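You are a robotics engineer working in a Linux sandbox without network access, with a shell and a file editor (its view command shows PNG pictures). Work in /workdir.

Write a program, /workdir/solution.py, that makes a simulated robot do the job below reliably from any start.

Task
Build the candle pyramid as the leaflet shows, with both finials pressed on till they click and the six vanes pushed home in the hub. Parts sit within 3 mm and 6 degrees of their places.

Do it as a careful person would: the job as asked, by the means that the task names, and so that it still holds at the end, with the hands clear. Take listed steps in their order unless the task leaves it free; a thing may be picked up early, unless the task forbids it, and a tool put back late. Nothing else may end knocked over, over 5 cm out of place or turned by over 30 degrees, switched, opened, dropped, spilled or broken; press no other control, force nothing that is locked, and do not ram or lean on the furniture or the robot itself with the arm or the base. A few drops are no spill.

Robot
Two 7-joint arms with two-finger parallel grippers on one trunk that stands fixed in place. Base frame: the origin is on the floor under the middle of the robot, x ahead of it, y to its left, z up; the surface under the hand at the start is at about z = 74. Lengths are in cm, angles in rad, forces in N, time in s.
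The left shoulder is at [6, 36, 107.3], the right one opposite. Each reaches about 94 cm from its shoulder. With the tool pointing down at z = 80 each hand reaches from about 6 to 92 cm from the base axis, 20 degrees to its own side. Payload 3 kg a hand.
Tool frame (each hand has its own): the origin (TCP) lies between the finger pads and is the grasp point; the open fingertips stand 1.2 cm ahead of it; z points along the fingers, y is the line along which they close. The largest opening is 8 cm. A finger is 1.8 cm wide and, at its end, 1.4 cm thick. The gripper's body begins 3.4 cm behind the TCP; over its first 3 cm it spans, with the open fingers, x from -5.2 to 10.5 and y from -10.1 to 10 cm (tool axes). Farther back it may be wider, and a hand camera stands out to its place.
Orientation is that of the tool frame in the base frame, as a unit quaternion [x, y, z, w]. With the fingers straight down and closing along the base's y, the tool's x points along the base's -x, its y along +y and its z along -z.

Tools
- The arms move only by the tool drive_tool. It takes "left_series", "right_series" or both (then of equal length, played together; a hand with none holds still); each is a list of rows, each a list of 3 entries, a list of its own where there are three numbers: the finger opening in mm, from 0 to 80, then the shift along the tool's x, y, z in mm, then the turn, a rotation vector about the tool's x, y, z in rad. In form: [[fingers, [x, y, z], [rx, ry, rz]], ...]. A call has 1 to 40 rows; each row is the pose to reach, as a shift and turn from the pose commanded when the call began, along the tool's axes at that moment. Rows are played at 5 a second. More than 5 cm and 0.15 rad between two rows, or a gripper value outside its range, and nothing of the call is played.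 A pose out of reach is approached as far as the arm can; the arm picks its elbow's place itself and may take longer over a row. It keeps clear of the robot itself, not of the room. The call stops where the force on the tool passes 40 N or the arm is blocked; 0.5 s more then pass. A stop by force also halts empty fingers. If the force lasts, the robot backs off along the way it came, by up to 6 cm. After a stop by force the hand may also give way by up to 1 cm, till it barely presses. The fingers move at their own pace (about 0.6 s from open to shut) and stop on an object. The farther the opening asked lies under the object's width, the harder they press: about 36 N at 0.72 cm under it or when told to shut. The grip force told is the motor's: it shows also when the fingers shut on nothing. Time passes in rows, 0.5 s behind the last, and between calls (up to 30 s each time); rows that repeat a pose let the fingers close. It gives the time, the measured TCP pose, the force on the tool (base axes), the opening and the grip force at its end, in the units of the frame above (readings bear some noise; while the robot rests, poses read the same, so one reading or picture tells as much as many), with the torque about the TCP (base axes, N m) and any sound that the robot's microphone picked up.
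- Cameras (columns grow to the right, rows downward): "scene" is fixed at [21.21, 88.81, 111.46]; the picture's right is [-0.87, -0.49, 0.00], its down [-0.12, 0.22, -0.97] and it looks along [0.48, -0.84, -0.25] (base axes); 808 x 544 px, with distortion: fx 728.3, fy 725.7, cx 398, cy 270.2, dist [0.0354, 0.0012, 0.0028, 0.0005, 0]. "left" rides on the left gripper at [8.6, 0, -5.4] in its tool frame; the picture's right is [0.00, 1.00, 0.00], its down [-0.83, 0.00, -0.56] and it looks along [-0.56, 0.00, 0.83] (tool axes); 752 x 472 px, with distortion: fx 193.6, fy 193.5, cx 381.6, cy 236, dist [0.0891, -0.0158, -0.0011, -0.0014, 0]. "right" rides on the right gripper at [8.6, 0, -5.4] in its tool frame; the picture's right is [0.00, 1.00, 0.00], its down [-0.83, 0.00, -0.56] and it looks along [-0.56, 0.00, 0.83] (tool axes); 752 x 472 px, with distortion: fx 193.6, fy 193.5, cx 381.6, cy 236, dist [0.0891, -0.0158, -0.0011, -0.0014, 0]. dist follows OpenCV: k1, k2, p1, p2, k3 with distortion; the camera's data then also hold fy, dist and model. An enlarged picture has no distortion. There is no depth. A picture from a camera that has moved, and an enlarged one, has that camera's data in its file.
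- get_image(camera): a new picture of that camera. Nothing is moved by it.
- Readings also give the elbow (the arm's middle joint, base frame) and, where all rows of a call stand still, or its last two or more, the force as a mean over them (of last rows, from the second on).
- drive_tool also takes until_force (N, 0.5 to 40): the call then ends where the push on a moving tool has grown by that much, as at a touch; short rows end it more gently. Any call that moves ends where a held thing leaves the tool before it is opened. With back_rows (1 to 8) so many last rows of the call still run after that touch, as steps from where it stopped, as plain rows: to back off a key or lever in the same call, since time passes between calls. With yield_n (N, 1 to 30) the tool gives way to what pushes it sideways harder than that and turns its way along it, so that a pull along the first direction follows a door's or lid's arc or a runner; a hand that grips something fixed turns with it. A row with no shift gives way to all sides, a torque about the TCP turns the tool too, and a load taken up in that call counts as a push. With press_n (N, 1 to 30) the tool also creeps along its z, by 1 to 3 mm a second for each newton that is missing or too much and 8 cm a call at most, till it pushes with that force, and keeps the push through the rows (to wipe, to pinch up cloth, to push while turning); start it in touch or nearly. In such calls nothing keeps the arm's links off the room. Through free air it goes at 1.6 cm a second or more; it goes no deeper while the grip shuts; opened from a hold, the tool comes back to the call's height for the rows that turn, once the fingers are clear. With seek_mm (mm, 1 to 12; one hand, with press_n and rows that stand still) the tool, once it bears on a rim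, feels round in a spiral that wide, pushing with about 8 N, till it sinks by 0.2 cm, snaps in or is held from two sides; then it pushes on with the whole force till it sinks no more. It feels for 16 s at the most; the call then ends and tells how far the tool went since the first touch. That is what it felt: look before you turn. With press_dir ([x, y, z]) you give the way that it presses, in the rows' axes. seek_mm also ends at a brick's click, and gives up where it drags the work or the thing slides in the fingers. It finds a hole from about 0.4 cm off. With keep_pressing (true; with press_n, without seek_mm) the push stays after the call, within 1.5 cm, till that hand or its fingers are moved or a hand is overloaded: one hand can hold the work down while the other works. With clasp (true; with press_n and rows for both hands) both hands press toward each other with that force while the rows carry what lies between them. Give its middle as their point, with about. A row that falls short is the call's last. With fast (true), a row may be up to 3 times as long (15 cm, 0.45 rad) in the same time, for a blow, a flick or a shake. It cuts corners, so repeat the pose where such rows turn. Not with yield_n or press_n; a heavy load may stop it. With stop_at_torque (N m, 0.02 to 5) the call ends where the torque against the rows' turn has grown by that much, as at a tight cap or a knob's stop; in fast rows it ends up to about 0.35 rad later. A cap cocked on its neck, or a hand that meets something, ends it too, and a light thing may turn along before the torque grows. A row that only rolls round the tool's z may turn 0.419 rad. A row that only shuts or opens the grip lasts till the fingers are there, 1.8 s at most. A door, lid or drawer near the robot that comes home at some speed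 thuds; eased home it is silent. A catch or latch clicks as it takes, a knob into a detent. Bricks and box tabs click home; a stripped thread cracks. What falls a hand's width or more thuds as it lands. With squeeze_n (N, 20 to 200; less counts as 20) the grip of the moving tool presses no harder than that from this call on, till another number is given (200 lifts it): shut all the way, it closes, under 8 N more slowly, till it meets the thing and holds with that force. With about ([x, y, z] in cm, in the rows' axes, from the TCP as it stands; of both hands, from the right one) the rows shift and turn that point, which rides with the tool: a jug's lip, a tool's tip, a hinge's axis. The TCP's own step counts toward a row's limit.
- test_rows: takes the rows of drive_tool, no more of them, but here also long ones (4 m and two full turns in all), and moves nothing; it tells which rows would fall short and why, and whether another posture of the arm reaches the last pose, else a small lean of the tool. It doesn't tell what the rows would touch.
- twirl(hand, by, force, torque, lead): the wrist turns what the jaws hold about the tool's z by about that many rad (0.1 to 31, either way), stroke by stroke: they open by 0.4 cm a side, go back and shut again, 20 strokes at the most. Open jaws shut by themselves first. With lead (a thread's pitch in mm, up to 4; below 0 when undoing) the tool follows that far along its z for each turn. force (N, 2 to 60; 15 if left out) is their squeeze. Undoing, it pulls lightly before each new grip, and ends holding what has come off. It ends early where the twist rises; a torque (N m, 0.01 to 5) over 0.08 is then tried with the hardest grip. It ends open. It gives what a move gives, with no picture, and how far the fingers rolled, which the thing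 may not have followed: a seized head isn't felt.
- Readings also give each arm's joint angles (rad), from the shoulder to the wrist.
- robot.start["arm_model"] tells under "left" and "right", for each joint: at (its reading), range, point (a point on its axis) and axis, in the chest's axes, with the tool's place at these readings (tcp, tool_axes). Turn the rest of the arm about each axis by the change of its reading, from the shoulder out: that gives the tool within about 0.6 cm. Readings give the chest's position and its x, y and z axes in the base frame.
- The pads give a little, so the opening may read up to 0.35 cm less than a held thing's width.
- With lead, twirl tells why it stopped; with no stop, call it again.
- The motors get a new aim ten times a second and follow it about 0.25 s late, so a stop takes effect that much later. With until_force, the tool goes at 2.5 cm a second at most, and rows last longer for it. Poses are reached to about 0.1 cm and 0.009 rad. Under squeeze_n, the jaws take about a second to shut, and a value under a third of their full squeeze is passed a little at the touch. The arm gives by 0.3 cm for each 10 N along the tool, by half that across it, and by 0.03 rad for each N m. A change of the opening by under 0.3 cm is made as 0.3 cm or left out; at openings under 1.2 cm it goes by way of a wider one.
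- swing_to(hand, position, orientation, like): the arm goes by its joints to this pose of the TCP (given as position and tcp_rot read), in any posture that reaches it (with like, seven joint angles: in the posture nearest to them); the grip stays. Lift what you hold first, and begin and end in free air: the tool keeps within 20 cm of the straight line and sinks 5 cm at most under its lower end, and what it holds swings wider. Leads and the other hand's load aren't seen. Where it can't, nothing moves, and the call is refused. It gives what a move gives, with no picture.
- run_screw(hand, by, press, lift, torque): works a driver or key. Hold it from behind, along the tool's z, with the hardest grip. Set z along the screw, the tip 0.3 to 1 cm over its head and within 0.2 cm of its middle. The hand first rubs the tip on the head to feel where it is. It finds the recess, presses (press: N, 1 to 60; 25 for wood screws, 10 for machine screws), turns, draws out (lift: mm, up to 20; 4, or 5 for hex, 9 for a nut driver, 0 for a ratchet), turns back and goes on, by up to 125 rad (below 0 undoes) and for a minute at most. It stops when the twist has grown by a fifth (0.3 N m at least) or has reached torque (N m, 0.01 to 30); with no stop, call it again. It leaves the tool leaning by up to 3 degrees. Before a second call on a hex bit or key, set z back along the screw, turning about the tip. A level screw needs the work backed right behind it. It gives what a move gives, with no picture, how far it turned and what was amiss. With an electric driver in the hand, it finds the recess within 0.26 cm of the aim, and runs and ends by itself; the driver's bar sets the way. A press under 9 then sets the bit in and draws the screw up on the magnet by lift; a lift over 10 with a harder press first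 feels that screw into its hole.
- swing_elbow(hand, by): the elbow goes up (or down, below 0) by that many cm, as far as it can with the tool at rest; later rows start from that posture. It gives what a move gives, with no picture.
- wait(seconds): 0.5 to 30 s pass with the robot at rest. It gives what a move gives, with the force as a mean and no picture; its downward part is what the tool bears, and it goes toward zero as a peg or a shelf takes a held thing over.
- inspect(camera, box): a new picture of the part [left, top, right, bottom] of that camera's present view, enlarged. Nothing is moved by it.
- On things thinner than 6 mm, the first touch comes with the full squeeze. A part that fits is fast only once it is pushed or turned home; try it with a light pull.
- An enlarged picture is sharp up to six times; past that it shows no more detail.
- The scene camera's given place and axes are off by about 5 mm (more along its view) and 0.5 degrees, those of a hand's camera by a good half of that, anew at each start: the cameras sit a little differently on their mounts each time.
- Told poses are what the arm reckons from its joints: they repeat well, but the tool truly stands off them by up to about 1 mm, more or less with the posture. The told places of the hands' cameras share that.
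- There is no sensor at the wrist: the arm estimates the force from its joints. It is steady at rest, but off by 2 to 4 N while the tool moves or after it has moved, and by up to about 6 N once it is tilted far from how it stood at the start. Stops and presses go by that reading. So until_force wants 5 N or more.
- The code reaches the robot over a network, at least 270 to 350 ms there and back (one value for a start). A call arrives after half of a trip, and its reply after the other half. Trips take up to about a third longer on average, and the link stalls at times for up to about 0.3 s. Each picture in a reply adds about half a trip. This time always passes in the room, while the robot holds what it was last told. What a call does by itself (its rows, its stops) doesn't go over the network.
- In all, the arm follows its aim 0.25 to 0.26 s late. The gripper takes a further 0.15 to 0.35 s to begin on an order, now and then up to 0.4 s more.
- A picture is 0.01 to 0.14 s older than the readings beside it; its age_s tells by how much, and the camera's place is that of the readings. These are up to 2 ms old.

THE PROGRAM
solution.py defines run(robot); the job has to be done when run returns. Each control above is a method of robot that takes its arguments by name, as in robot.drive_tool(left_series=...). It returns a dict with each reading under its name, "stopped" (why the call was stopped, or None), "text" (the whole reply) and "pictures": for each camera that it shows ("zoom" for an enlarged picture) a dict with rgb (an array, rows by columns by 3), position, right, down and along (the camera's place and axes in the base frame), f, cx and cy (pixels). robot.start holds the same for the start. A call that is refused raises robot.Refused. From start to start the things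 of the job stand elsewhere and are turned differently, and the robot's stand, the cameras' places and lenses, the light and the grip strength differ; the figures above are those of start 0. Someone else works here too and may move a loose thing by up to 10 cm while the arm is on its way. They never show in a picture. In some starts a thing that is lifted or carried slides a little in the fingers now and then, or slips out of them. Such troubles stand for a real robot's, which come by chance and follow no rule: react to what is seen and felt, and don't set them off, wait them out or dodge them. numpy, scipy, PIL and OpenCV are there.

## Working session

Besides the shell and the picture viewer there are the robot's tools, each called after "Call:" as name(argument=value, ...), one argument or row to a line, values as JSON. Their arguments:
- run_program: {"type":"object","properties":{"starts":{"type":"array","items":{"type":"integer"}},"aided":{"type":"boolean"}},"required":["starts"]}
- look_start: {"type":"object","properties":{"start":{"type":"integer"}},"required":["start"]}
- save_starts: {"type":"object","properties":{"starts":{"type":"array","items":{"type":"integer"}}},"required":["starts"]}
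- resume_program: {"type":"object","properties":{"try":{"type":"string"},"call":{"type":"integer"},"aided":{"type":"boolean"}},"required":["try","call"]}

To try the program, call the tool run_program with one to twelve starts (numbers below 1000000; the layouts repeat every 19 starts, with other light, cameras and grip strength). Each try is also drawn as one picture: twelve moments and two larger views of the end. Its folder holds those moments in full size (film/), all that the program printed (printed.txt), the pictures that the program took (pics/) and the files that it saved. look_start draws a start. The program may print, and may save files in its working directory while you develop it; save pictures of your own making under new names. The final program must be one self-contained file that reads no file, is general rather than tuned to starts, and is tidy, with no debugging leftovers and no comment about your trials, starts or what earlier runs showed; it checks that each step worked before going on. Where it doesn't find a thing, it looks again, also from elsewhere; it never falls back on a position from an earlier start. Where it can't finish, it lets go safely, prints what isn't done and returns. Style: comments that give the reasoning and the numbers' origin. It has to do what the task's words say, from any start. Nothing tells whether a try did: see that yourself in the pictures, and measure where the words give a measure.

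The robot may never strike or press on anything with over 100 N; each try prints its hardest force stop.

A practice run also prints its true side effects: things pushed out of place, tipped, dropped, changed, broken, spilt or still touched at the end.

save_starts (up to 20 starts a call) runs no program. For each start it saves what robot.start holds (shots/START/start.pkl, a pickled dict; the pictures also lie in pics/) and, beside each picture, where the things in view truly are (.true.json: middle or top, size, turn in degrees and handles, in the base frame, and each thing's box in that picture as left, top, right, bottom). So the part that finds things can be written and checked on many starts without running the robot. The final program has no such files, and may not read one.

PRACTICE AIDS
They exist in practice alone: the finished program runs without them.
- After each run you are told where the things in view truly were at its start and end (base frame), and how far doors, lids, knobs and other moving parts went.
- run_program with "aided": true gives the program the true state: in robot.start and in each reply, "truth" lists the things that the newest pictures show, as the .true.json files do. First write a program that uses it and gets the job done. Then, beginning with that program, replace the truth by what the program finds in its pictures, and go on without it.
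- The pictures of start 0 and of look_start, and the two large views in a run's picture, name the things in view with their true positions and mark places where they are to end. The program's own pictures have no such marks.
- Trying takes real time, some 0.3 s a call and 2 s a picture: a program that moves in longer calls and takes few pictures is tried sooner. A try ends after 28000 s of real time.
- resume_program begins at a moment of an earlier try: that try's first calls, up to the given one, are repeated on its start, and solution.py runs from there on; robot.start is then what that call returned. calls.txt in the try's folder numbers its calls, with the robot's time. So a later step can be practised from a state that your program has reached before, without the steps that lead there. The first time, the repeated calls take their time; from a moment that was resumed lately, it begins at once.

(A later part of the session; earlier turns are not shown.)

```bash
cd /workdir; awk '$1>=1003 && $1<=1042' runs/023_start11/dev.txt | grep -v "load #" | cut -c1-100 | head -34; echo; awk '$1>=945 && $1<=1020' runs/023_start14/dev.txt | grep -v -E "gauge #[0-9]+ (tree|candle|post|finial|crossbar|turntable)" | cut -c1-110 | head -24
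```

```text
1004 seat #239 hub 0.92 [ 0.04  0.01 -0.01] [0.1 0.  2.5]
1004 miss [ 0.02  0.13 -0.06] [0.2 1.2 2. ]
1005 seat #241 hub 0.91 [ 0.01  0.01 -0.  ] [0.3 0.1 5.3]
1005 miss [-0.11  0.21 -0.08] [0.6 2.9 4.9]
1007 seat #243 hub 0.94 [-0.02  0.02 -0.  ] [0.  0.1 0.9]
1007 miss [ 0.04  0.03 -0.08] [0.3 0.1 0.8]
1009 seat #245 hub 0.92 [ 0.01 -0.02  0.  ] [ 0.  -0.   0.7]
1009 miss [-0.02  0.07 -0.06] [0.1 0.5 0.4]
1010 seat #247 hub 0.91 [-0.    0.02  0.01] [0.1 0.  1.7]
1010 miss [ 0.01  0.06 -0.06] [0.3 1.1 1.5]
1012 seat #249 hub 0.92 [ 0.01 -0.   -0.01] [0.1 0.1 2.6]
1012 miss [-0.06  0.11 -0.06] [0.4 0.8 2.4]
1016 seat #251 hub 0.78 [0.24 0.3  0.04] [-0.8  1.8  2.9]
1016 short 1.19 [ 1.19 -0.07 -0.24] [-0.1 -0.1 -3.5]
1019 seat #253 hub 0.95 [ 1.2   1.12 -0.01] [ -1.8  -2.  -15.2]
1019 short 1.24 [ 1.24  0.63 -0.7 ] [ 1.   6.9 13.8]
1022 seat #255 hub 0.95 [-0.65 -0.73 -0.03] [ 1.5 -1.2 -1.8]
1022 miss [-0.83 -0.26  0.18] [ -2.1  -6.3 -16.1]
1024 seat #257 hub 0.98 [ 0.03 -0.01  0.02] [ 0.1 -0.   0.7]
1024 miss [-0.08  0.09 -0.06] [0.3 0.3 0.3]
1026 seat #259 hub 0.94 [ 0.02  0.01 -0.01] [0.1 0.  2.8]
1026 miss [-0.04  0.09 -0.07] [0.6 1.7 2.6]
1028 seat #261 hub 0.94 [-0.    0.02 -0.  ] [0.1 0.  2.2]
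1028 miss [ 0.04  0.08 -0.06] [0.1 0.8 2.1]
1029 seat #263 hub 0.90 [ 0.04 -0.   -0.  ] [0.2 0.1 3.8]
1029 miss [-0.03  0.21 -0.06] [0.5 1.9 3.2]
1031 seat #265 hub 0.93 [-0.02  0.01  0.  ] [0.  0.  0.9]
1031 miss [-0.01  0.03 -0.06] [0.1 0.3 0.6]
1033 seat #267 hub 0.94 [-0.02  0.   -0.01] [0.1 0.1 2. ]
1033 miss [ 0.02  0.04 -0.06] [0.3 1.  1.9]
1036 seat #269 hub 0.81 [0.23 0.3  0.05] [-0.8  1.5  3.7]
1036 short 1.14 [ 1.14 -0.11 -0.23] [-0.5 -0.4 -4.2]
1039 seat #271 hub 0.98 [ 1.34  0.89 -0.04] [ -2.2   0.3 -15.7]
1039 short 1.34 [ 1.34  0.42 -0.63] [ 1.4  9.1 13.2]

947 look #169 vane 0.98 [-0.07  0.06 -0.01] [-0. -0. -0.]
952 gap 2.70 2.80 30.80
953 load #170 vane 0.96 [0.04 0.   0.  ] [ 0.2  0.1 -0.1]
956 REFUSED swing_to it found no way there; nothing moved
964 seat #171 hub 0.00 [ 0.05  0.14 -0.06] [-0.3  0.1  5.1]
966 SETBACK the hub is not where it was
1004 seat #172 base 0.96 [-0.07  0.04  0.01] [ 0.1  0.  -0.2]
1004 gauge #186 hub 0.86 [ 0.01 -0.02 -0.05] [-0.   0.1  3.2]
1004 survey []
1016 seat #187 hub 0.96 [-0.09  0.02 -0.01] [ -0.1   0.  -13.5]
1016 load #188 vane 0.96 [ 0.17 -0.   -0.08] [-0.1  0.2 -0. ]
1016 miss [-1.96 -0.59  0.3 ] [ -1.6  -6.5 -11.6]
1019 seat #189 hub 0.96 [-0.02  0.02  0.  ] [0.  0.1 0. ]
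1019 load #190 vane 0.98 [-0. -0. -0.] [0. 0. 0.]
1019 miss [ 0.05  0.11 -0.03] [-0.2 -0.  -0.2]
1020 seat #191 hub 0.95 [-0.   -0.02  0.01] [ 0.  -0.  -0.1]
1020 load #192 vane 0.96 [ 0.  0. -0.] [-0. -0. -0.]
1020 miss [-0.03  0.04  0.01] [-0.2 -0.1 -0.3]
```

```bash
cd /workdir && ls && wc -l src/* && ls runs | tail -30
```

```text
__pycache__
ba1.py
build.sh
dev.py
devtail.py
dv.py
e1.py
e2.py
e3.py
e4.py
e5.py
e6.py
kin0.py
kin1.py
lib0.py
mkres.py
montage.py
pics
rect.py
runs
shots
solution.py
src
start0
tmp
   104 src/a_core.py
   160 src/b_shape.py
    88 src/c_parts.py
   188 src/d_view.py
   271 src/e_survey.py
   185 src/f_arm.py
   285 src/g_robot.py
   248 src/h_plan.py
   341 src/i_watch.py
   407 src/j_job.py
  2277 total
013_start3
014_start3
015_start3
016_start3
017_start3
018_start3
019_start1
019_start3
020_start0
020_start1
020_start2
020_start3
020_start4
020_start5
020_start6
020_start7
020_start8
020_start9
021_start3
022_start7
023_start10
023_start11
023_start12
023_start13
023_start14
023_start15
023_start16
023_start17
023_start18
023_start19
```

```bash
cd /workdir && cat src/j_job.py
```

```text
# ---------------------------------------------------------------- the job

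GIVE = 0.03  # cm that the arm gives for each newton along the tool, and half that across it
TOUCH, FIRM = 8, 28  # pushes: the least that is felt for sure, and more than any push fit takes
SLACKS = (0, 0.2, 0.45)  # room that is given up, step by step, where nothing else will do


class Builder(Watcher):
    """Takes the parts one by one, and checks each step by sight and touch."""

    def __init__(self, robot):
        super().__init__(robot)
        self.errand = None  # the place that the part in the fingers is on its way to
        self.sited = False  # whether the base stands where there is room to build
        self.nudges = 0

    # ---- taking

    def approach(self, hand, tool, opening, posture):
        """Goes to where a grasp begins; the fingers open wider only once they are there."""
        self.park(OTHER[hand])
        if opening < self.opening[hand]:
            self.fingers(hand, opening)
        ready = tool @ shift(z=-APPROACH)
        self.travel(hand, ready, nearest(hand, ready, posture))
        if abs(opening - self.opening[hand]) > 0.01:
            self.fingers(hand, opening)

    def close_on(self, hand, tool, width, squeeze=35):
        try:
            self.move(hand, tool @ shift(z=-2))
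            self.move(hand, tool, 0.7, until_force=10)
            self.fingers(hand, 0, squeeze_n=squeeze)
            note("gap", self.gap(hand), width, self.readings[hand + "_finger_force"])
            if not max(width - 0.6, 0.2) < self.gap(hand) < width + 0.3:  # the pads give by up to 0.35
                raise Trouble(f"the fingers shut to {self.gap(hand):.2f} cm instead of {width:.2f}")
        except Trouble:
            self.balks.append(tool)
            self.let_go(hand)
            raise

    def take(self, plan):
        """Takes a part and lifts it; False if it turns out to lie so that another plan is needed."""
        part, hand = plan.part, plan.hand
        width, grip = span(part.model, plan.grip), plan.grip @ shift(y=plan.offside)
        spare = 1.2 if creeping(part) else SPARE + abs(plan.offside)
        for _ in range(4):  # the hand follows a part that creeps
            planned = part.pose @ grip
            self.approach(hand, planned, width + 2 * spare, plan.posture)
            off = remoteness(planned, part.pose @ grip) if self.sight(hand, part) else np.inf
            if off < 1.3:
                break
            if off > 6 or not creeping(part):
                return False
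        else:
            return False
        if part.model is VANE and abs(part.pose[2, 3] - resting(VANE, 0, 1.2)[2, 3]) < 0.3:
            self.vacated.append(part.pose)
        self.close_on(hand, part.pose @ grip, width, 200 if part.model in (BASE, FINIAL) else 35)
        # Wherever the hand has come to stand, the jaws draw the part into their middle.
        x, _, z = difference(self.tool(hand), part.pose @ plan.grip)[:3]
        self.load[hand], self.errand = (part, shift(x, 0, z) @ inverse(plan.grip)), plan.place
        self.move(hand, frame(2.5 * way_out(part.model, part.pose)) @ self.tool(hand), 1)
        views = [self.close_view(hand, surroundings(part, 0.5))]
        if part.model in (TURNTABLE, HUB):  # the jaws may have turned it, too
            best_fit(part, turnings(part), 0.95, views, (0.15, 0.15, 0.15, 2, 2, 5), 0.3, (), part.pose)
            self.load[hand] = part, inverse(self.tool(hand)) @ part.pose
        self.measure_load(hand, views)
        return True

    def let_go(self, hand):
        self.load.pop(hand, None)
        self.fingers(hand, self.gap(hand) + 2 * SPARE + 0.1)
        self.move(hand, self.tool(hand) @ shift(z=-4), 1.5)

    # ---- fitting

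    def holding(self, hand, pose):
        """The tool's pose that gives the part in its fingers this pose."""
        return pose @ inverse(self.load[hand][1])

    def view_of_joint(self, hand, part, place, enough=FAIR):
        """A picture of a part and what it goes into, in which the latter has been measured."""
        seat = place.seat
        near = seat.skin[norm(seat.skin - place.pose[:3, 3]) < (20 if seat.model is BASE else 9)]
        views = [self.close_view(hand, np.vstack([part.skin[norm(part.model.skin[:, :2]) < 8.5], near]))]
        self.measure_seat(seat, views, part.model is TREE, enough)
        return views

    def measure_joint(self, hand, place, enough=FAIR):
        """Both halves are measured in the same picture, so the camera's own error drops out."""
        part = self.check_load(hand)
        if not self.measure_load(hand, self.view_of_joint(hand, part, place, enough), enough):
            raise Trouble(f"the {part.model.name} is not as it was in the fingers")
        return part

    def aim(self, hand, place, turned):
        """Brings the part to just before its hole."""
        for look in range(7):
            part = self.measure_joint(hand, place, FAIR if look else SURE)
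            goal = place.above(place.depth + 0.35, turned)
            miss = difference(part.pose, goal)
            note("miss", miss)
            aside = miss[:3] - (miss[:3] @ place.out) * place.out
            if norm(aside) < 0.065 and norm(miss[:3]) < 0.3 and norm(miss[3:]) < 0.03:
                break
            way = straight(self.tool(hand), self.holding(hand, goal), 0.7)
            if self.drive(hand, way, until_force=12)["stopped"]:
                break  # it has met something: it is nearer than it seemed

    def press(self, hand, direction, force, **options):
        """Presses along a direction, and lets the arm spring back."""
        tool = self.tool(hand)
        reply = self.drive(hand, [tool] * (12 if force > TOUCH else 7), press_n=force,
                           press_dir=(direction @ tool[:3, :3]).tolist(), **options)
        note("press", force, options, reply)
        for _ in range(3):
            left = -self.force(hand) @ direction
            if left > 6:
                self.drive(hand, [frame(-left * GIVE * direction) @ self.tool(hand)] * 2)

    def push_in(self, hand, place, turned):
        """Lowers a part into its hole, feeling for that if need be; gives whether it went in."""
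        part, down, clicks = self.load[hand][0], -place.pose[:3, 2], self.clicks
        goal = self.holding(hand, place.above(0, turned))
        reply = self.drive(hand, straight(self.tool(hand), goal, 0.25), until_force=TOUCH)
        note("down", place.shortfall(part), reply)
        self.check_load(hand)
        self.press(hand, down, TOUCH, **({"seek_mm": 3} if place.shortfall(part) > 0.6 else {}))
        note("short", place.shortfall(part))
        left = place.shortfall(part)
        if left < min(place.depth - 0.3, 1) and (left > 0.3 or part.model is FINIAL):
            self.press(hand, down, FIRM)
            note("short", place.shortfall(part))
        part.clicked = self.clicks > clicks
        return place.shortfall(part) < 0.5 or part.model is FINIAL and (part.clicked or place.holds(part))

    def slide_in(self, hand, place, turned):
        """Slides a vane home by sight, as the pyramid yields to 4 N, which the arm cannot feel.

        It goes a little beyond home: the hub has that much play, and then the tang is at the end.
        """
        for height in (place.depth - 0.6, -0.25):
            self.move(hand, self.holding(hand, place.above(height, turned)), 0.2)
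            part = self.measure_joint(hand, place)
            note("short", place.shortfall(part), difference(place.pose, part.pose))
            if place.shortfall(part) > max(height, 0) + 0.4:
                return False
        return True

    def bring(self, hand, place):
        """Takes the part in the fingers to a place and leaves it there."""
        part, grasp = self.load[hand]
        for slack in SLACKS:
            _, turned, posture = Planner(self, part, place, slack).best_turn(hand, inverse(grasp))
            if turned is not None:
                break
        else:
            raise NoWay(f"the {part.model.name} cannot be placed as it is held")
        self.park(OTHER[hand])
        hover = self.holding(hand, place.above(place.depth + 2, turned))
        self.travel(hand, hover, nearest(hand, hover, posture))
        if place.seat:
            self.insert(hand, place, turned)
            del self.load[hand]
            part.seat, part.pose = place.seat, frame(place.pose[:3, 3], part.pose[:3, :3])
            self.let_go(hand)
            self.confirm(part, place, self.view_of_joint(hand, part, place))
        else:
            self.measure_load(hand, [self.close_view(hand, surroundings(part, 0.5))])
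            goal = self.holding(hand, place.above(-0.05, turned))
            self.drive(hand, straight(self.tool(hand), goal, 0.25), until_force=TOUCH)
            note("lay", self.readings)
            self.let_go(hand)
            self.put(part, place.above(0, turned))
            if not self.measure(part, [self.close_view(hand, surroundings(part, 1.2))]):
                self.forget(part)
                raise Trouble(f"the {part.model.name} has not stayed where it was put")

    def insert(self, hand, place, turned):
        """Fits the part in the fingers; whenever that fails, it is drawn out again the way it came."""
        for _ in range(3):
            home = False
            try:
                self.aim(hand, place, turned)
                home = (self.slide_in if place.model is VANE else self.push_in)(hand, place, turned)
            finally:
                if not home and hand in self.load:
                    rise = max(place.depth + 2 - place.shortfall(self.check_load(hand)), 0)
                    self.move(hand, frame(rise * place.pose[:3, :3] @ place.out) @ self.tool(hand), 0.7)
            if home:
                return
        raise Trouble(f"the {place.model.name} does not go in")

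    def set_down(self, hand):
        """Puts the part in the fingers on a free spot: at rest if it can, or else as it is held."""
        part = self.load[hand][0]
        poses = [pose for group in waiting_poses(self, part) for pose in group[::3]]
        lowered = shift(*-part.middle[:2], TABLE - part.skin[:, 2].min()) @ part.pose
        poses += [shift(*pose[:2, 3], height) @ lowered for height in (0, 1.5) for pose in poses[::4]]
        for pose in self.vacated * (part.model is VANE) + poses:
            try:
                return self.bring(hand, Place(part.model, None, pose, turns=range(0, 360, 60 if pose[2, 2] > 0.999 and part.model.round else 360)))
            except NoWay:
                if hand not in self.load:
                    raise
        raise Trouble(f"there is no spot to put the {part.model.name} down")

    # ---- pushing with the shut fingers, which cannot slip as a grip does

    def poise(self, thing, grips):
        """Brings the nearer hand, shut, before the easiest of these poses on a thing."""
        obstacles = self.obstacles([thing])
        (_, posture), hand, grip = min(
            ((obstacles.posture(hand, thing.pose @ grip), hand, grip) for hand in HANDS for grip in grips),
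            key=lambda way: way[0][0])
        if posture is None:
            raise NoWay(f"no hand reaches the {thing.model.name}")
        self.approach(hand, thing.pose @ grip, 0, posture)
        return hand, grip

    def click_home(self, finial):
        """Presses on a finial's tip with the end of one finger."""
        fingertip, clicks = shift(0, -0.6, -1.2), self.clicks
        hand, grip = self.poise(finial, [shift(z=2.02) @ turn(Z, a) @ DOWN @ fingertip for a in range(0, 360, 30)])
        self.measure(finial, [self.close_view(hand, surroundings(finial, 1.2))])
        ready = self.tool(hand)
        self.move(hand, finial.pose @ grip @ shift(z=-0.8))
        self.drive(hand, straight(self.tool(hand), finial.pose @ grip, 0.25), until_force=TOUCH)
        for _ in range(3):
            if self.clicks == clicks:
                self.press(hand, -Z, 30)
        self.move(hand, ready)
        if self.clicks == clicks:
            print("A finial was pressed with 30 N, but no click was heard.")
        finial.clicked = True

    def proud(self, limit):
        """The places of vanes that stand out by more than this; they sit loosely, and creep at a jolt."""
        return [place for place in self.places() if place.model is VANE and self.occupant(place)
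                and place.shortfall(self.occupant(place)) > limit]

    def nudge(self, place):
        """Pushes a vane home by its tip, slowly, and 0.3 beyond, which is the play of the hub."""
        hub, vane, self.nudges = place.seat, self.occupant(place), self.nudges + 1
        slot, lead = turn(Z, bearing(place.local[:3, 0])), place.shortfall(vane) + 0.8
        # The tip is then 10.2 from the axis; the fingers' sides and backs are 0.84 and 1.44 from theirs.
        hand, grip = self.poise(hub, [slot @ shift(10.2 + lead + half, 0, 2.1) @ turn(Z, spun) @ DOWN
                                      for spun, half in ((0, 0.84), (90, 1.44), (180, 0.84), (270, 1.44))])
        ready, inward = self.tool(hand), -(hub.pose @ slot)[:3, 0]
        self.move(hand, hub.pose @ grip, until_force=10)
        for way, step in ((lead + 0.3, 0.12), (lead - 0.4, 0.06), (0, 1)):
            self.move(hand, frame(way * inward) @ hub.pose @ grip, step)
        self.move(hand, ready)
        vane.pose = frame(place.pose[:3, 3], vane.pose[:3, :3])

    # ---- turning

    def turn_round(self, thing, degrees):
        hand, grip, posture = turning_grip(self, thing, degrees)
        width, whole = span(thing.model, grip), united(thing, self.turning_with(thing))
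        self.approach(hand, thing.pose @ grip, width + 2 * SPARE, posture)
        self.measure_seat(thing, [self.close_view(hand, whole.skin)], True)
        self.close_on(hand, thing.pose @ grip, width)
        start = self.tool(hand)
        steps = np.linspace(0, degrees, int(abs(degrees) / 4) + 2)[1:]
        self.drive(hand, [start @ turn(Z, -a) for a in steps])
        self.put(thing, self.tool(hand) @ inverse(start) @ thing.pose)
        self.let_go(hand)
        views = [self.close_view(hand, whole.skin)]
        self.find_turn(thing, views)
        self.measure_seat(thing, views, True)

    def align(self, thing):
        """Turns the turntable or the fan as the leaflet shows it from above, if it has strayed."""
        for _ in range(2):
            shown = bearing(self.loose(BASE)[0].pose[:3, 0]) + (90 if thing.model is TURNTABLE else 0)
            error = (shown - bearing(thing.pose[:3, 0]) + 30) % 60 - 30
            note("align", thing.model.name, error)
            if abs(error) < 4:
                break
            self.turn_round(thing, error)

    # ---- deciding

    def first_plan(self, parts, places, slack):
        plans = (Planner(self, part, place, slack).plan() for part in parts for place in places)
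        return next(filter(None, plans), None)

    def helpful_turn(self, vanes, places, slack):
        """By how much to turn the fan, for a start, to bring an empty slot within reach."""
        hub, before = places[0].seat, places[0].seat.pose
        for degrees in (60, -60, 120, -120, 180):
            self.put(hub, before @ turn(Z, degrees))
            plan = self.first_plan(vanes, places, slack)
            self.put(hub, before)
            if plan:
                return 60 * np.sign(degrees)
        return 0

    def fill(self, places):
        """Brings a part to one of these places, or a step nearer to that."""
        model = places[0].model
        parts = sorted(self.loose(model), key=lambda part: norm(part.middle - places[0].seat.middle))
        if not parts:
            raise Trouble(f"no {model.name} is to be seen")
        for part in parts:
            part.pose = levelled(model, part.pose)
        # Parts that lie go first: they take a leaning hand, which needs the most room.
        for slack, lying in itertools.product(SLACKS, (True, False)):
            group = [part for part in parts if (part.pose[2, 2] < 0.9) == lying]
            plan = self.first_plan(group, places, slack)
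            degrees = self.helpful_turn(group, places, slack) if model is VANE and not plan else 0
            if degrees:
                return self.turn_round(places[0].seat, degrees)
            plan = plan or next(filter(None, (detour(self, part, places[0], slack) for part in group)), None)
            if plan:
                return self.carry(plan)
        raise NoWay(f"no hand can bring a {model.name} to its place")

    def carry(self, plan):
        note("plan", plan)
        if self.take(plan):
            self.bring(plan.hand, plan.place)

    def site(self, base):
        """Moves the base, while it is bare, to where there is room to build."""
        place = building_site(self, base)
        plan = place and next(filter(None, (self.first_plan([base], [place], slack) for slack in SLACKS)), None)
        if plan:
            self.carry(plan)
        self.sited = not plan or norm(base.pose[:2, 3] - place.pose[:2, 3]) < 2

    def step(self):
        """Does the next thing that is to be done; gives whether the pyramid is finished and sound."""
        places, errand, self.errand = self.next_places(), self.errand, None
        silent = [thing for thing in self.things if thing.model is FINIAL and thing.seat and not thing.clicked]
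        limit = min(0.1 + 0.015 * self.nudges, 0.24)  # a nudge may jolt the next vane: this has to end
        if self.load:  # after a setback the part gets one more try as it is held
            (hand,) = self.load
            if errand and (not errand.seat or errand.seat in self.things and not self.occupant(errand)):
                self.bring(hand, errand)
            else:
                self.set_down(hand)
        elif not self.loose(BASE) or self.surveys < len(CHANGES) and any(lacking(self.things, m) for m in KIT):
            raise Trouble("not all the parts have been found")
        elif not self.sited:
            self.site(self.loose(BASE)[0])
        elif silent:
            self.click_home(silent[0])
        elif self.proud(0.45 if places else limit):
            self.nudge(self.proud(0.45 if places else limit)[0])
        elif not places:
            self.align(next(thing for thing in self.things if thing.model is HUB))
            return self.inspect() and not self.proud(limit)
        elif places[0].model is not HUB:
            self.fill(places)
        elif self.inspect():  # under the fan nothing can be put right
            self.align(places[0].seat)
            self.fill(places)
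        return False

    def build(self):
        """Works till the pyramid stands, or till so many setbacks say that it will not."""
        for hand in HANDS:
            for _, spun in zip(range(3), (0, 60, -60)):  # another background may show the fingers better
                if self.reach(hand, halfway(hand) @ turn(Z, spun)) and self.calibrate(hand):
                    break
        upset, setbacks = True, 0
        for _ in range(80):  # some 25 steps do it when all goes well
            try:
                if upset:
                    for hand in list(self.load):
                        self.check_load(hand)
                    self.survey()
                upset = False
                if self.step():
                    return True
            except (Trouble, self.robot.Refused) as trouble:
                print("Setback:", trouble)
                note("SETBACK", trouble)
                # A new look seldom opens a way where there was none, so that counts threefold.
                upset, setbacks = True, setbacks + (3 if isinstance(trouble, NoWay) else 1)
                if setbacks > 14:
                    break
        return False

    def withdraw(self):
        for hand in HANDS:
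            try:
                if hand in self.load:
                    self.set_down(hand)
                self.park(hand)
            except (Trouble, self.robot.Refused) as trouble:
                print(f"The {hand} hand could not withdraw:", trouble)


def run(robot):
    builder = Builder(robot)
    done = builder.build()
    builder.withdraw()
    fitted = [thing.model for thing in builder.things if thing.seat]
    left = [f"{KIT[model] - fitted.count(model)} x {model.name}" for model, *_ in STEPS
            if fitted.count(model) < KIT[model]]
    print("The pyramid is built." if done else "Not done: " + (", ".join(left) or "the last check"))
```

```bash
cd /workdir && cat src/i_watch.py
```

```text
# ---------------------------------------------------------------- keeping track of the parts

# Poses (x, y, height over the table, turn) from which one hand sees its half of the table, and how
# they are changed from one look to the next, so that nothing stays hidden in the same way.
OUTLOOKS = np.array([(40, 28, 31, 0), (55, 10, 31, 55), (68, 28, 30, 0), (60, 32, 31, -70),
                     (58, 18, 31, -175)])
CHANGES = [(0, 0, 0, 0), (-5, -11, 1, 25), (6, 7, -2, 40)]

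# The leaflet's steps: a part, what it is fitted to and where on that, how far up (a vane: out) its
# origin then sits, and how deep it slides in.
STEPS = [
    (TURNTABLE, BASE, [turn(Z, 90)], 1.3, 1.6),
    (TREE, TURNTABLE, [frame(hole) for hole in TREE_HOLES], 2.03, 0.9),
    (CANDLE, BASE, [frame(cup) for cup in CUPS], 2.4, 1.4),
    (POST, BASE, [frame(hole) for hole in POST_HOLES], 1.1, 1.3),
    (CROSSBAR, BASE, [np.eye(4)], 12.9, 5.1),
    (FINIAL, POST, [np.eye(4)], 13.1, 1.0),
    (HUB, TURNTABLE, [turn(Z, 30)], 15.25, 1.45),
    (VANE, HUB, SLOTS, -1.44, 1.44),
]
GRASP_TIME = 4.5  # seconds from the last picture till the fingers meet a part
FAIR, SURE = 0.72, 0.88  # shares of edges that fit: a wrong pose seldom gets the one, never the other

# The base is heavy enough to pry the pads apart, and they turn it till a cup's facets lie flat.
SAGS = [turn(X, sag) @ turn(Z, spun) @ turn(Y, tipped)
        for tipped in (0, 4, -4) for spun in sorted(range(-16, 17, 4), key=abs) for sag in (4, -4)]


@functools.cache
def slips(reach, step, degrees):
    """The ways that a part may slide and swivel between the pads, the slightest first."""
    slides = np.arange(-reach, reach + 0.01, step)
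    changes = [shift(x, 0, z) @ turn(Y, a) for x in slides for z in slides for a in range(-30, 31, degrees)]
    return sorted(changes, key=lambda change: norm(difference(np.eye(4), change) * (1, 1, 1, 3, 3, 3)))


def creeping(part):
    """A turntable that leans on its rim rocks, and may so travel by a few mm each second."""
    return part.model is TURNTABLE and 0.8 < part.pose[2, 2] < 0.99


def surroundings(thing, margin):
    return (thing.skin[::7, None] + margin * np.vstack([np.eye(3), -np.eye(3)])).reshape(-1, 3)


class Watcher(Arms):
    """Finds the parts and measures them: on the table, in the fingers and in the pyramid."""

    def __init__(self, robot):
        super().__init__(robot)
        self.surveys = 0
        self.tint = {}  # the table's colour in each hand's camera

    # ---- what is known

    def loose(self, model):
        held = [thing for thing, _ in self.load.values()]
        return [thing for thing in self.things if thing.model is model and not thing.seat and thing not in held]

    def riders(self, seat):
        return [thing for thing in self.things if thing.seat is seat]

    def turning_with(self, thing):
        """The trees of the turntable or the vanes of the hub; they show how it is turned."""
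        return [rider for rider in self.riders(thing) if rider.model in (TREE, VANE)]

    def forget(self, thing):
        for rider in self.riders(thing):
            self.forget(rider)
        self.things = [other for other in self.things if other is not thing]

    def screens(self, *seen):
        """All that may stand in front of these things in a picture."""
        return [thing for thing in self.things if thing not in seen]

    def places(self):
        """All the places on what has been built, in the leaflet's order."""
        built = [thing for thing in self.things if thing.seat] + self.loose(BASE)
        return [Place(model, seat, spot @ frame(level * (X if model is VANE else Z)), depth)
                for model, kind, spots, level, depth in STEPS
                for seat in built if seat.model is kind for spot in spots]

    def occupant(self, place):
        middle = apply(place.pose, place.model.middle)  # those of neighbours are 5.8 or more apart
        return next((thing for thing in self.riders(place.seat)
                     if thing.model is place.model and norm(thing.middle - middle) < 2.9), None)

    def next_places(self):
        """The empty places of the first step that is not finished."""
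        empty = [place for place in self.places() if not self.occupant(place)]
        return [place for place in empty if place.model is empty[0].model]

    # ---- the whole table

    def wide_views(self, hand):
        self.park(OTHER[hand])
        views = []
        for x, y, height, yaw in OUTLOOKS + CHANGES[self.surveys % len(CHANGES)]:
            if self.reach(hand, shift(x, y * SIDE[hand], TABLE + height) @ turn(Z, yaw * SIDE[hand]) @ DOWN):
                views.append(self.wide_view(hand))
        if len(views) < 3:
            raise Trouble(f"the {hand} hand cannot look over the table")
        self.tint[hand] = table_chroma(views)
        for view in views:
            view.colours = classify(view, self.tint[hand])
        return views

    def survey(self):
        """Looks over the table, forgets loose parts that have gone, and finds those that lack."""
        try:
            votes = Votes([view for hand in HANDS if hand not in self.load for view in self.wide_views(hand)])
        finally:
            self.surveys += 1
        if not self.things:
            self.table = votes.table
        for part in [part for model in KIT for part in self.loose(model)]:
            seen = Thing(part.model, part.pose)
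            if self.riders(part):
                self.track(part, votes.showing(part))
            elif len(votes.showing(part)) > 2 and (
                    merit(seen, votes, self.things, part) < 0.42 or norm(seen.middle - part.middle) > 1):
                self.forget(part)
        if any(self.riders(base) for base in self.loose(BASE)) or lacking(self.things, TURNTABLE) and self.loose(BASE):
            self.inspect()
        for _ in range(4):  # what a closer look rules out keeps its pixels, so it is not found again
            find_all(votes, self.things)
            if all([self.examine(thing) for thing in self.things if not thing.sure]):
                break
        note("survey", [(m.name, lacking(self.things, m)) for m in list(KIT) + list(FIXTURES) if lacking(self.things, m)])

    def track(self, base, views):
        """Follows a base that has been pushed or moved, with all that stands on it."""
        seen = Thing(BASE, base.pose)
        if fit(seen, views, looseness(base), 0.6, self.screens(base)) < 0.6:
            slide(seen, views, (12, 12, 0), 0.6)
            spin(seen, views)
            self.put(base, squared(seen))
            fit(seen, views, looseness(base), 0.6, self.screens(base))
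        self.put(base, squared(seen))

    # ---- single parts

    def examine(self, part):
        """Takes a closer look at a part that the wide pictures left in doubt."""
        views = self.look_round(surroundings(part, 1.5), 2, 60, 14 + 2 * part.model.radius)
        part.sure = True
        if views and not self.measure(part, views):
            self.forget(part)
        return part in self.things

    def seek(self, hand, part):
        """Looks at once for a part that has left its spot, as it may still be on the move.

        One picture has to do, since two would not agree about a moving thing; it is given the
        three votes that a cell needs. Someone may have taken the part 10 cm, and it may have tipped.
        """
        self.forget(part)
        area = (part.middle[:2] + [[-20], [20]]).clip(*self.table)
        for rise, spun in ((0, 0), (6, 35), (3, -70)):
            if rise and not self.reach(hand, shift(z=rise) @ self.tool(hand) @ turn(Z, spun)):
                break
            view, known = self.wide_view(hand), list(self.things)
            view.colours = classify(view, self.tint[hand])
            votes = Votes([view] * 3, area)
            for thing in known:
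                votes.claim(thing)
            find(votes, part.model, 1, known)
            note("seek", part.model.name, part.middle, known[-1].model is part.model and known[-1].middle)
            if known[-1] not in self.things:
                self.things.append(part)
                return self.put(part, known[-1].pose)
        raise Trouble(f"the {part.model.name} is not where it was")

    def sight(self, hand, part):
        """Measures a part that is about to be taken, and gives it the pose that it will have by then."""
        track = []
        for _ in range(2):
            if creeping(part):
                self.call("wait", seconds=0.5)  # for the time, which a picture does not tell
            if not self.measure(part, [self.close_view(hand, surroundings(part, 1.2 + 2 * creeping(part)))]):
                self.seek(hand, part)
                return False
            if not creeping(part):
                return True
            track.append(np.r_[apply(part.pose, 2.4 * Z)[:2], self.readings["time"]])  # of the disc
        *way, lapse = track[1] - track[0]
        note("creep", np.array(way), lapse)
        self.put(part, shift(*np.multiply(way, GRASP_TIME / max(lapse, 1.5))) @ part.pose)
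        return True

    def measure(self, part, views):
        """Measures a loose part in close pictures; False if they do not show it."""
        model, screens = part.model, self.screens(part)
        floor = max(part.skin[:, 2].min() - TABLE, 0)
        lying = [turn(Z, yaw) @ resting(model, tilt, floor) for tilt in tilts(model) if model in (FINIAL, TREE, CANDLE)
                 for yaw in range(0, 360, 20 if tilt else 360)]
        # Close pictures tell little of depth, so height and tilt are let go only if that fits
        # better. A small part may also lie in quite another way than it was taken to.
        trials = [(part.pose, (0.5, 0.5, 0.06, 0.7, 0.7, 5)), (part.pose, (0.5, 0.5, 0.4, 6, 6, 5))]
        trials += [(shift(*(part.middle - apply(pose, model.middle))[:2]) @ pose, (0.5, 0.5, 0.1, 3, 3, 12))
                   for pose in lying]
        best, pose = 0.0, None
        for number, (start, spread) in enumerate(trials):
            if best > 0.87 or number == 2 and best > 0.65:
                break
            seen = Thing(model, start)
            if creeping(part):
                slide(seen, views, (4, 4, 0), 0.3, screens)
            slide(seen, views, (0.9, 0.9, 0), 0.15, screens)
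            share = fit(seen, views, spread, 0.35, screens, frame(seen.middle)) - 0.12 * (number > 1)
            if share > best + (0.08 if number == 1 else 0):
                best, pose = share, seen.pose
        note("look", part, views, Thing(model, part.pose if pose is None else pose), best)
        if best > 0.52:
            self.put(part, pose)
        return best > 0.52

    def check_load(self, hand):
        if self.gap(hand) < 0.2:  # the thinnest hold, the spindle, is 0.6 wide
            self.lose(hand)
        return self.load[hand][0]

    def measure_load(self, hand, views, enough=SURE):
        """Measures how a part sits in the fingers; False if the pictures do not show it there."""
        part, tool = self.check_load(hand), self.tool(hand)
        screens, pads = self.screens(part), tool @ shift(z=PAD)
        seen, rival = Thing(part.model, part.pose), Thing(part.model, part.pose)
        share = fit(seen, views, (0.15, 0.03, 0.15, 1, 4, 1), 0.2, screens, pads)
        if share < enough:
            def changed(changes):
                return [pads @ change @ inverse(pads) @ part.pose for change in changes]
            if part.model is BASE:
                starts, how = changed(SAGS), ((0.3, 0.05, 0.3, 5, 6, 8), 0.8)
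            else:
                scan(rival, views, changed(slips(1.2, 0.2, 3)), 0.2, screens)
                starts, how = [rival.pose] + changed(slips(0.6, 0.3, 6)), ((0.3, 0.05, 0.3, 1, 6, 2), 0.3)
            rival_share = best_fit(rival, starts, enough, views, *how, screens, pads)
            if rival_share > share + 0.08:
                seen, share = rival, rival_share
        note("load", part, views, seen, share, pads)
        if share > 0.45:
            self.load[hand] = part, inverse(tool) @ seen.pose
            self.follow()
        return share > 0.45

    # ---- the pyramid

    def find_turn(self, thing, views):
        """The turntable and the hub turn at a touch; this finds how they stand by what is on them."""
        riders = self.turning_with(thing)
        if riders:
            seen, screens = united(thing, riders), self.screens(thing, *riders)
            scan(seen, views, [thing.pose @ turn(Z, a) for a in np.arange(-58, 58, 1.5)], 0.2, screens)
            starts = [thing.pose, seen.pose]
            if best_fit(seen, starts, SURE, views, (0.1, 0.1, 0.05, 0.5, 0.5, 4), 0.35, screens) > 0.45:
                self.put(thing, seen.pose)

    def measure_seat(self, seat, views, with_riders=False, enough=FAIR):
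        """Measures a piece of the pyramid; the base can slide, and the others lean or turn."""
        spread = {BASE: (0.3, 0.3, 0.08, 0.2, 0.2, 2), TURNTABLE: (0.08, 0.08, 0.06, 1, 1, 10),
                  HUB: (0.2, 0.2, 0.1, 1, 1, 5)}.get(seat.model, (0.08, 0.08, 0.06, 0.7, 0.7, 0.1))
        riders = self.turning_with(seat) if with_riders else []
        seen, screens = united(seat, riders), self.screens(seat, *riders)
        if sum(len(view.lines(seen, screens)) for view in views) < 40:
            return  # too little of it shows to tell anything
        share = fit(seen, views, spread, 0.35, screens)
        if share < enough:  # it may be farther off than a fit reaches
            rival = Thing(seen.model, seat.pose)
            slide(rival, views, (1.5, 1.5, 0), 0.15, screens)
            starts = [rival.pose]
            if seat.model in (TURNTABLE, HUB):  # the outline fits at any turn, and only the holes tell
                starts += turnings(Thing(seen.model if riders else seat.model, (seen if share > 0.6 else rival).pose))
            rival_share = best_fit(rival, starts, 0.95, views, spread, 0.35, screens)
            if rival_share > share + 0.07:
                seen, share = rival, rival_share
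        note("seat", seat, views, seen, share)
        if share < 0.5:
            raise Trouble(f"the {seat.model.name} is not where it was")
        self.put(seat, seen.pose)

    def gauge(self, part, place, views):
        """(share of edges that fit, pose) of a part that is in its place but may stand out of it."""
        turned = turn(Z, 0 if part.model is VANE else bearing((inverse(place.pose) @ part.pose)[:3, 0]))
        screens = self.screens(part, *self.turning_with(part))
        seen = Thing(part.model, place.above(0, turned))
        if sum(len(view.lines(seen, screens)) for view in views) < 40:
            return np.nan, seen.pose  # too little of it shows to tell anything
        starts = [place.above(height, turned) for height in np.arange(0, place.depth, 0.45)]
        share = best_fit(seen, starts, FAIR, views, np.r_[0.1 + 0.3 * place.out, 3, 3, 3],
                         0.45 if part.model is VANE else 0.3, screens, seen.pose)
        note("gauge", Thing(part.model, place.above(0, turned)), views, seen, share)
        # The trees show how the turntable is turned, so they are kept true to their holes.
        return share, place.above(place.shortfall(seen)) if part.model is TREE else seen.pose

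    def confirm(self, part, place, views):
        """Takes a look from all sides, unless these pictures show a part home that was just fitted."""
        share, pose = self.gauge(part, place, views)
        if share > 0.55 and place.holds(Thing(part.model, pose)):
            self.put(part, pose)
        else:
            self.inspect(part)

    def inspect(self, suspect=None):
        """Checks the pyramid from three sides; gives whether all that was fitted is still home.

        A part that has gone is forgotten, and one that stands out counts as loose again if it can
        be taken out by itself. A part that slipped from the fingers may have fallen into its place.
        """
        (base,), sound = self.loose(BASE), True
        fitted = [(self.occupant(place), place) for place in self.places() if self.occupant(place)]
        ghosts = [(Thing(place.model, place.pose), place) for place in self.next_places()
                  if lacking(self.things, place.model)]
        views = self.look_round(np.vstack([base.skin] + [part.skin for part, _ in fitted + ghosts]), 3, 45, 32)
        if not views:
            raise Trouble("no hand can look at the pyramid")
        self.measure_seat(base, views[:1])
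        for view in views[1:]:  # each pose of the arm errs in its own way, which the base reveals
            seen = Thing(BASE, base.pose)
            fit(seen, [view], (0.2, 0.2, 0.1, 0.15, 0.15, 0.4), 0.35, self.screens(base))
            view.pose = base.pose @ inverse(seen.pose) @ view.pose
        for part, place in fitted:
            if part not in self.things:
                continue
            self.find_turn(part, views)
            share, pose = self.gauge(part, place, views)
            if share < 0.3:
                self.forget(part)
            elif share > 0.45:
                self.put(part, pose)
                doubted = part is suspect or share > FAIR and part.model in (TREE, CANDLE)
                if doubted and not place.holds(part):
                    part.seat = None
            sound &= part in self.things and part.seat is not None
        for part, place in ghosts:
            share, part.pose = self.gauge(part, place, views)
            if share > 0.65 and lacking(self.things, part.model):
                part.seat = place.seat if place.holds(part) else None
                self.things.append(part)
        return sound
```

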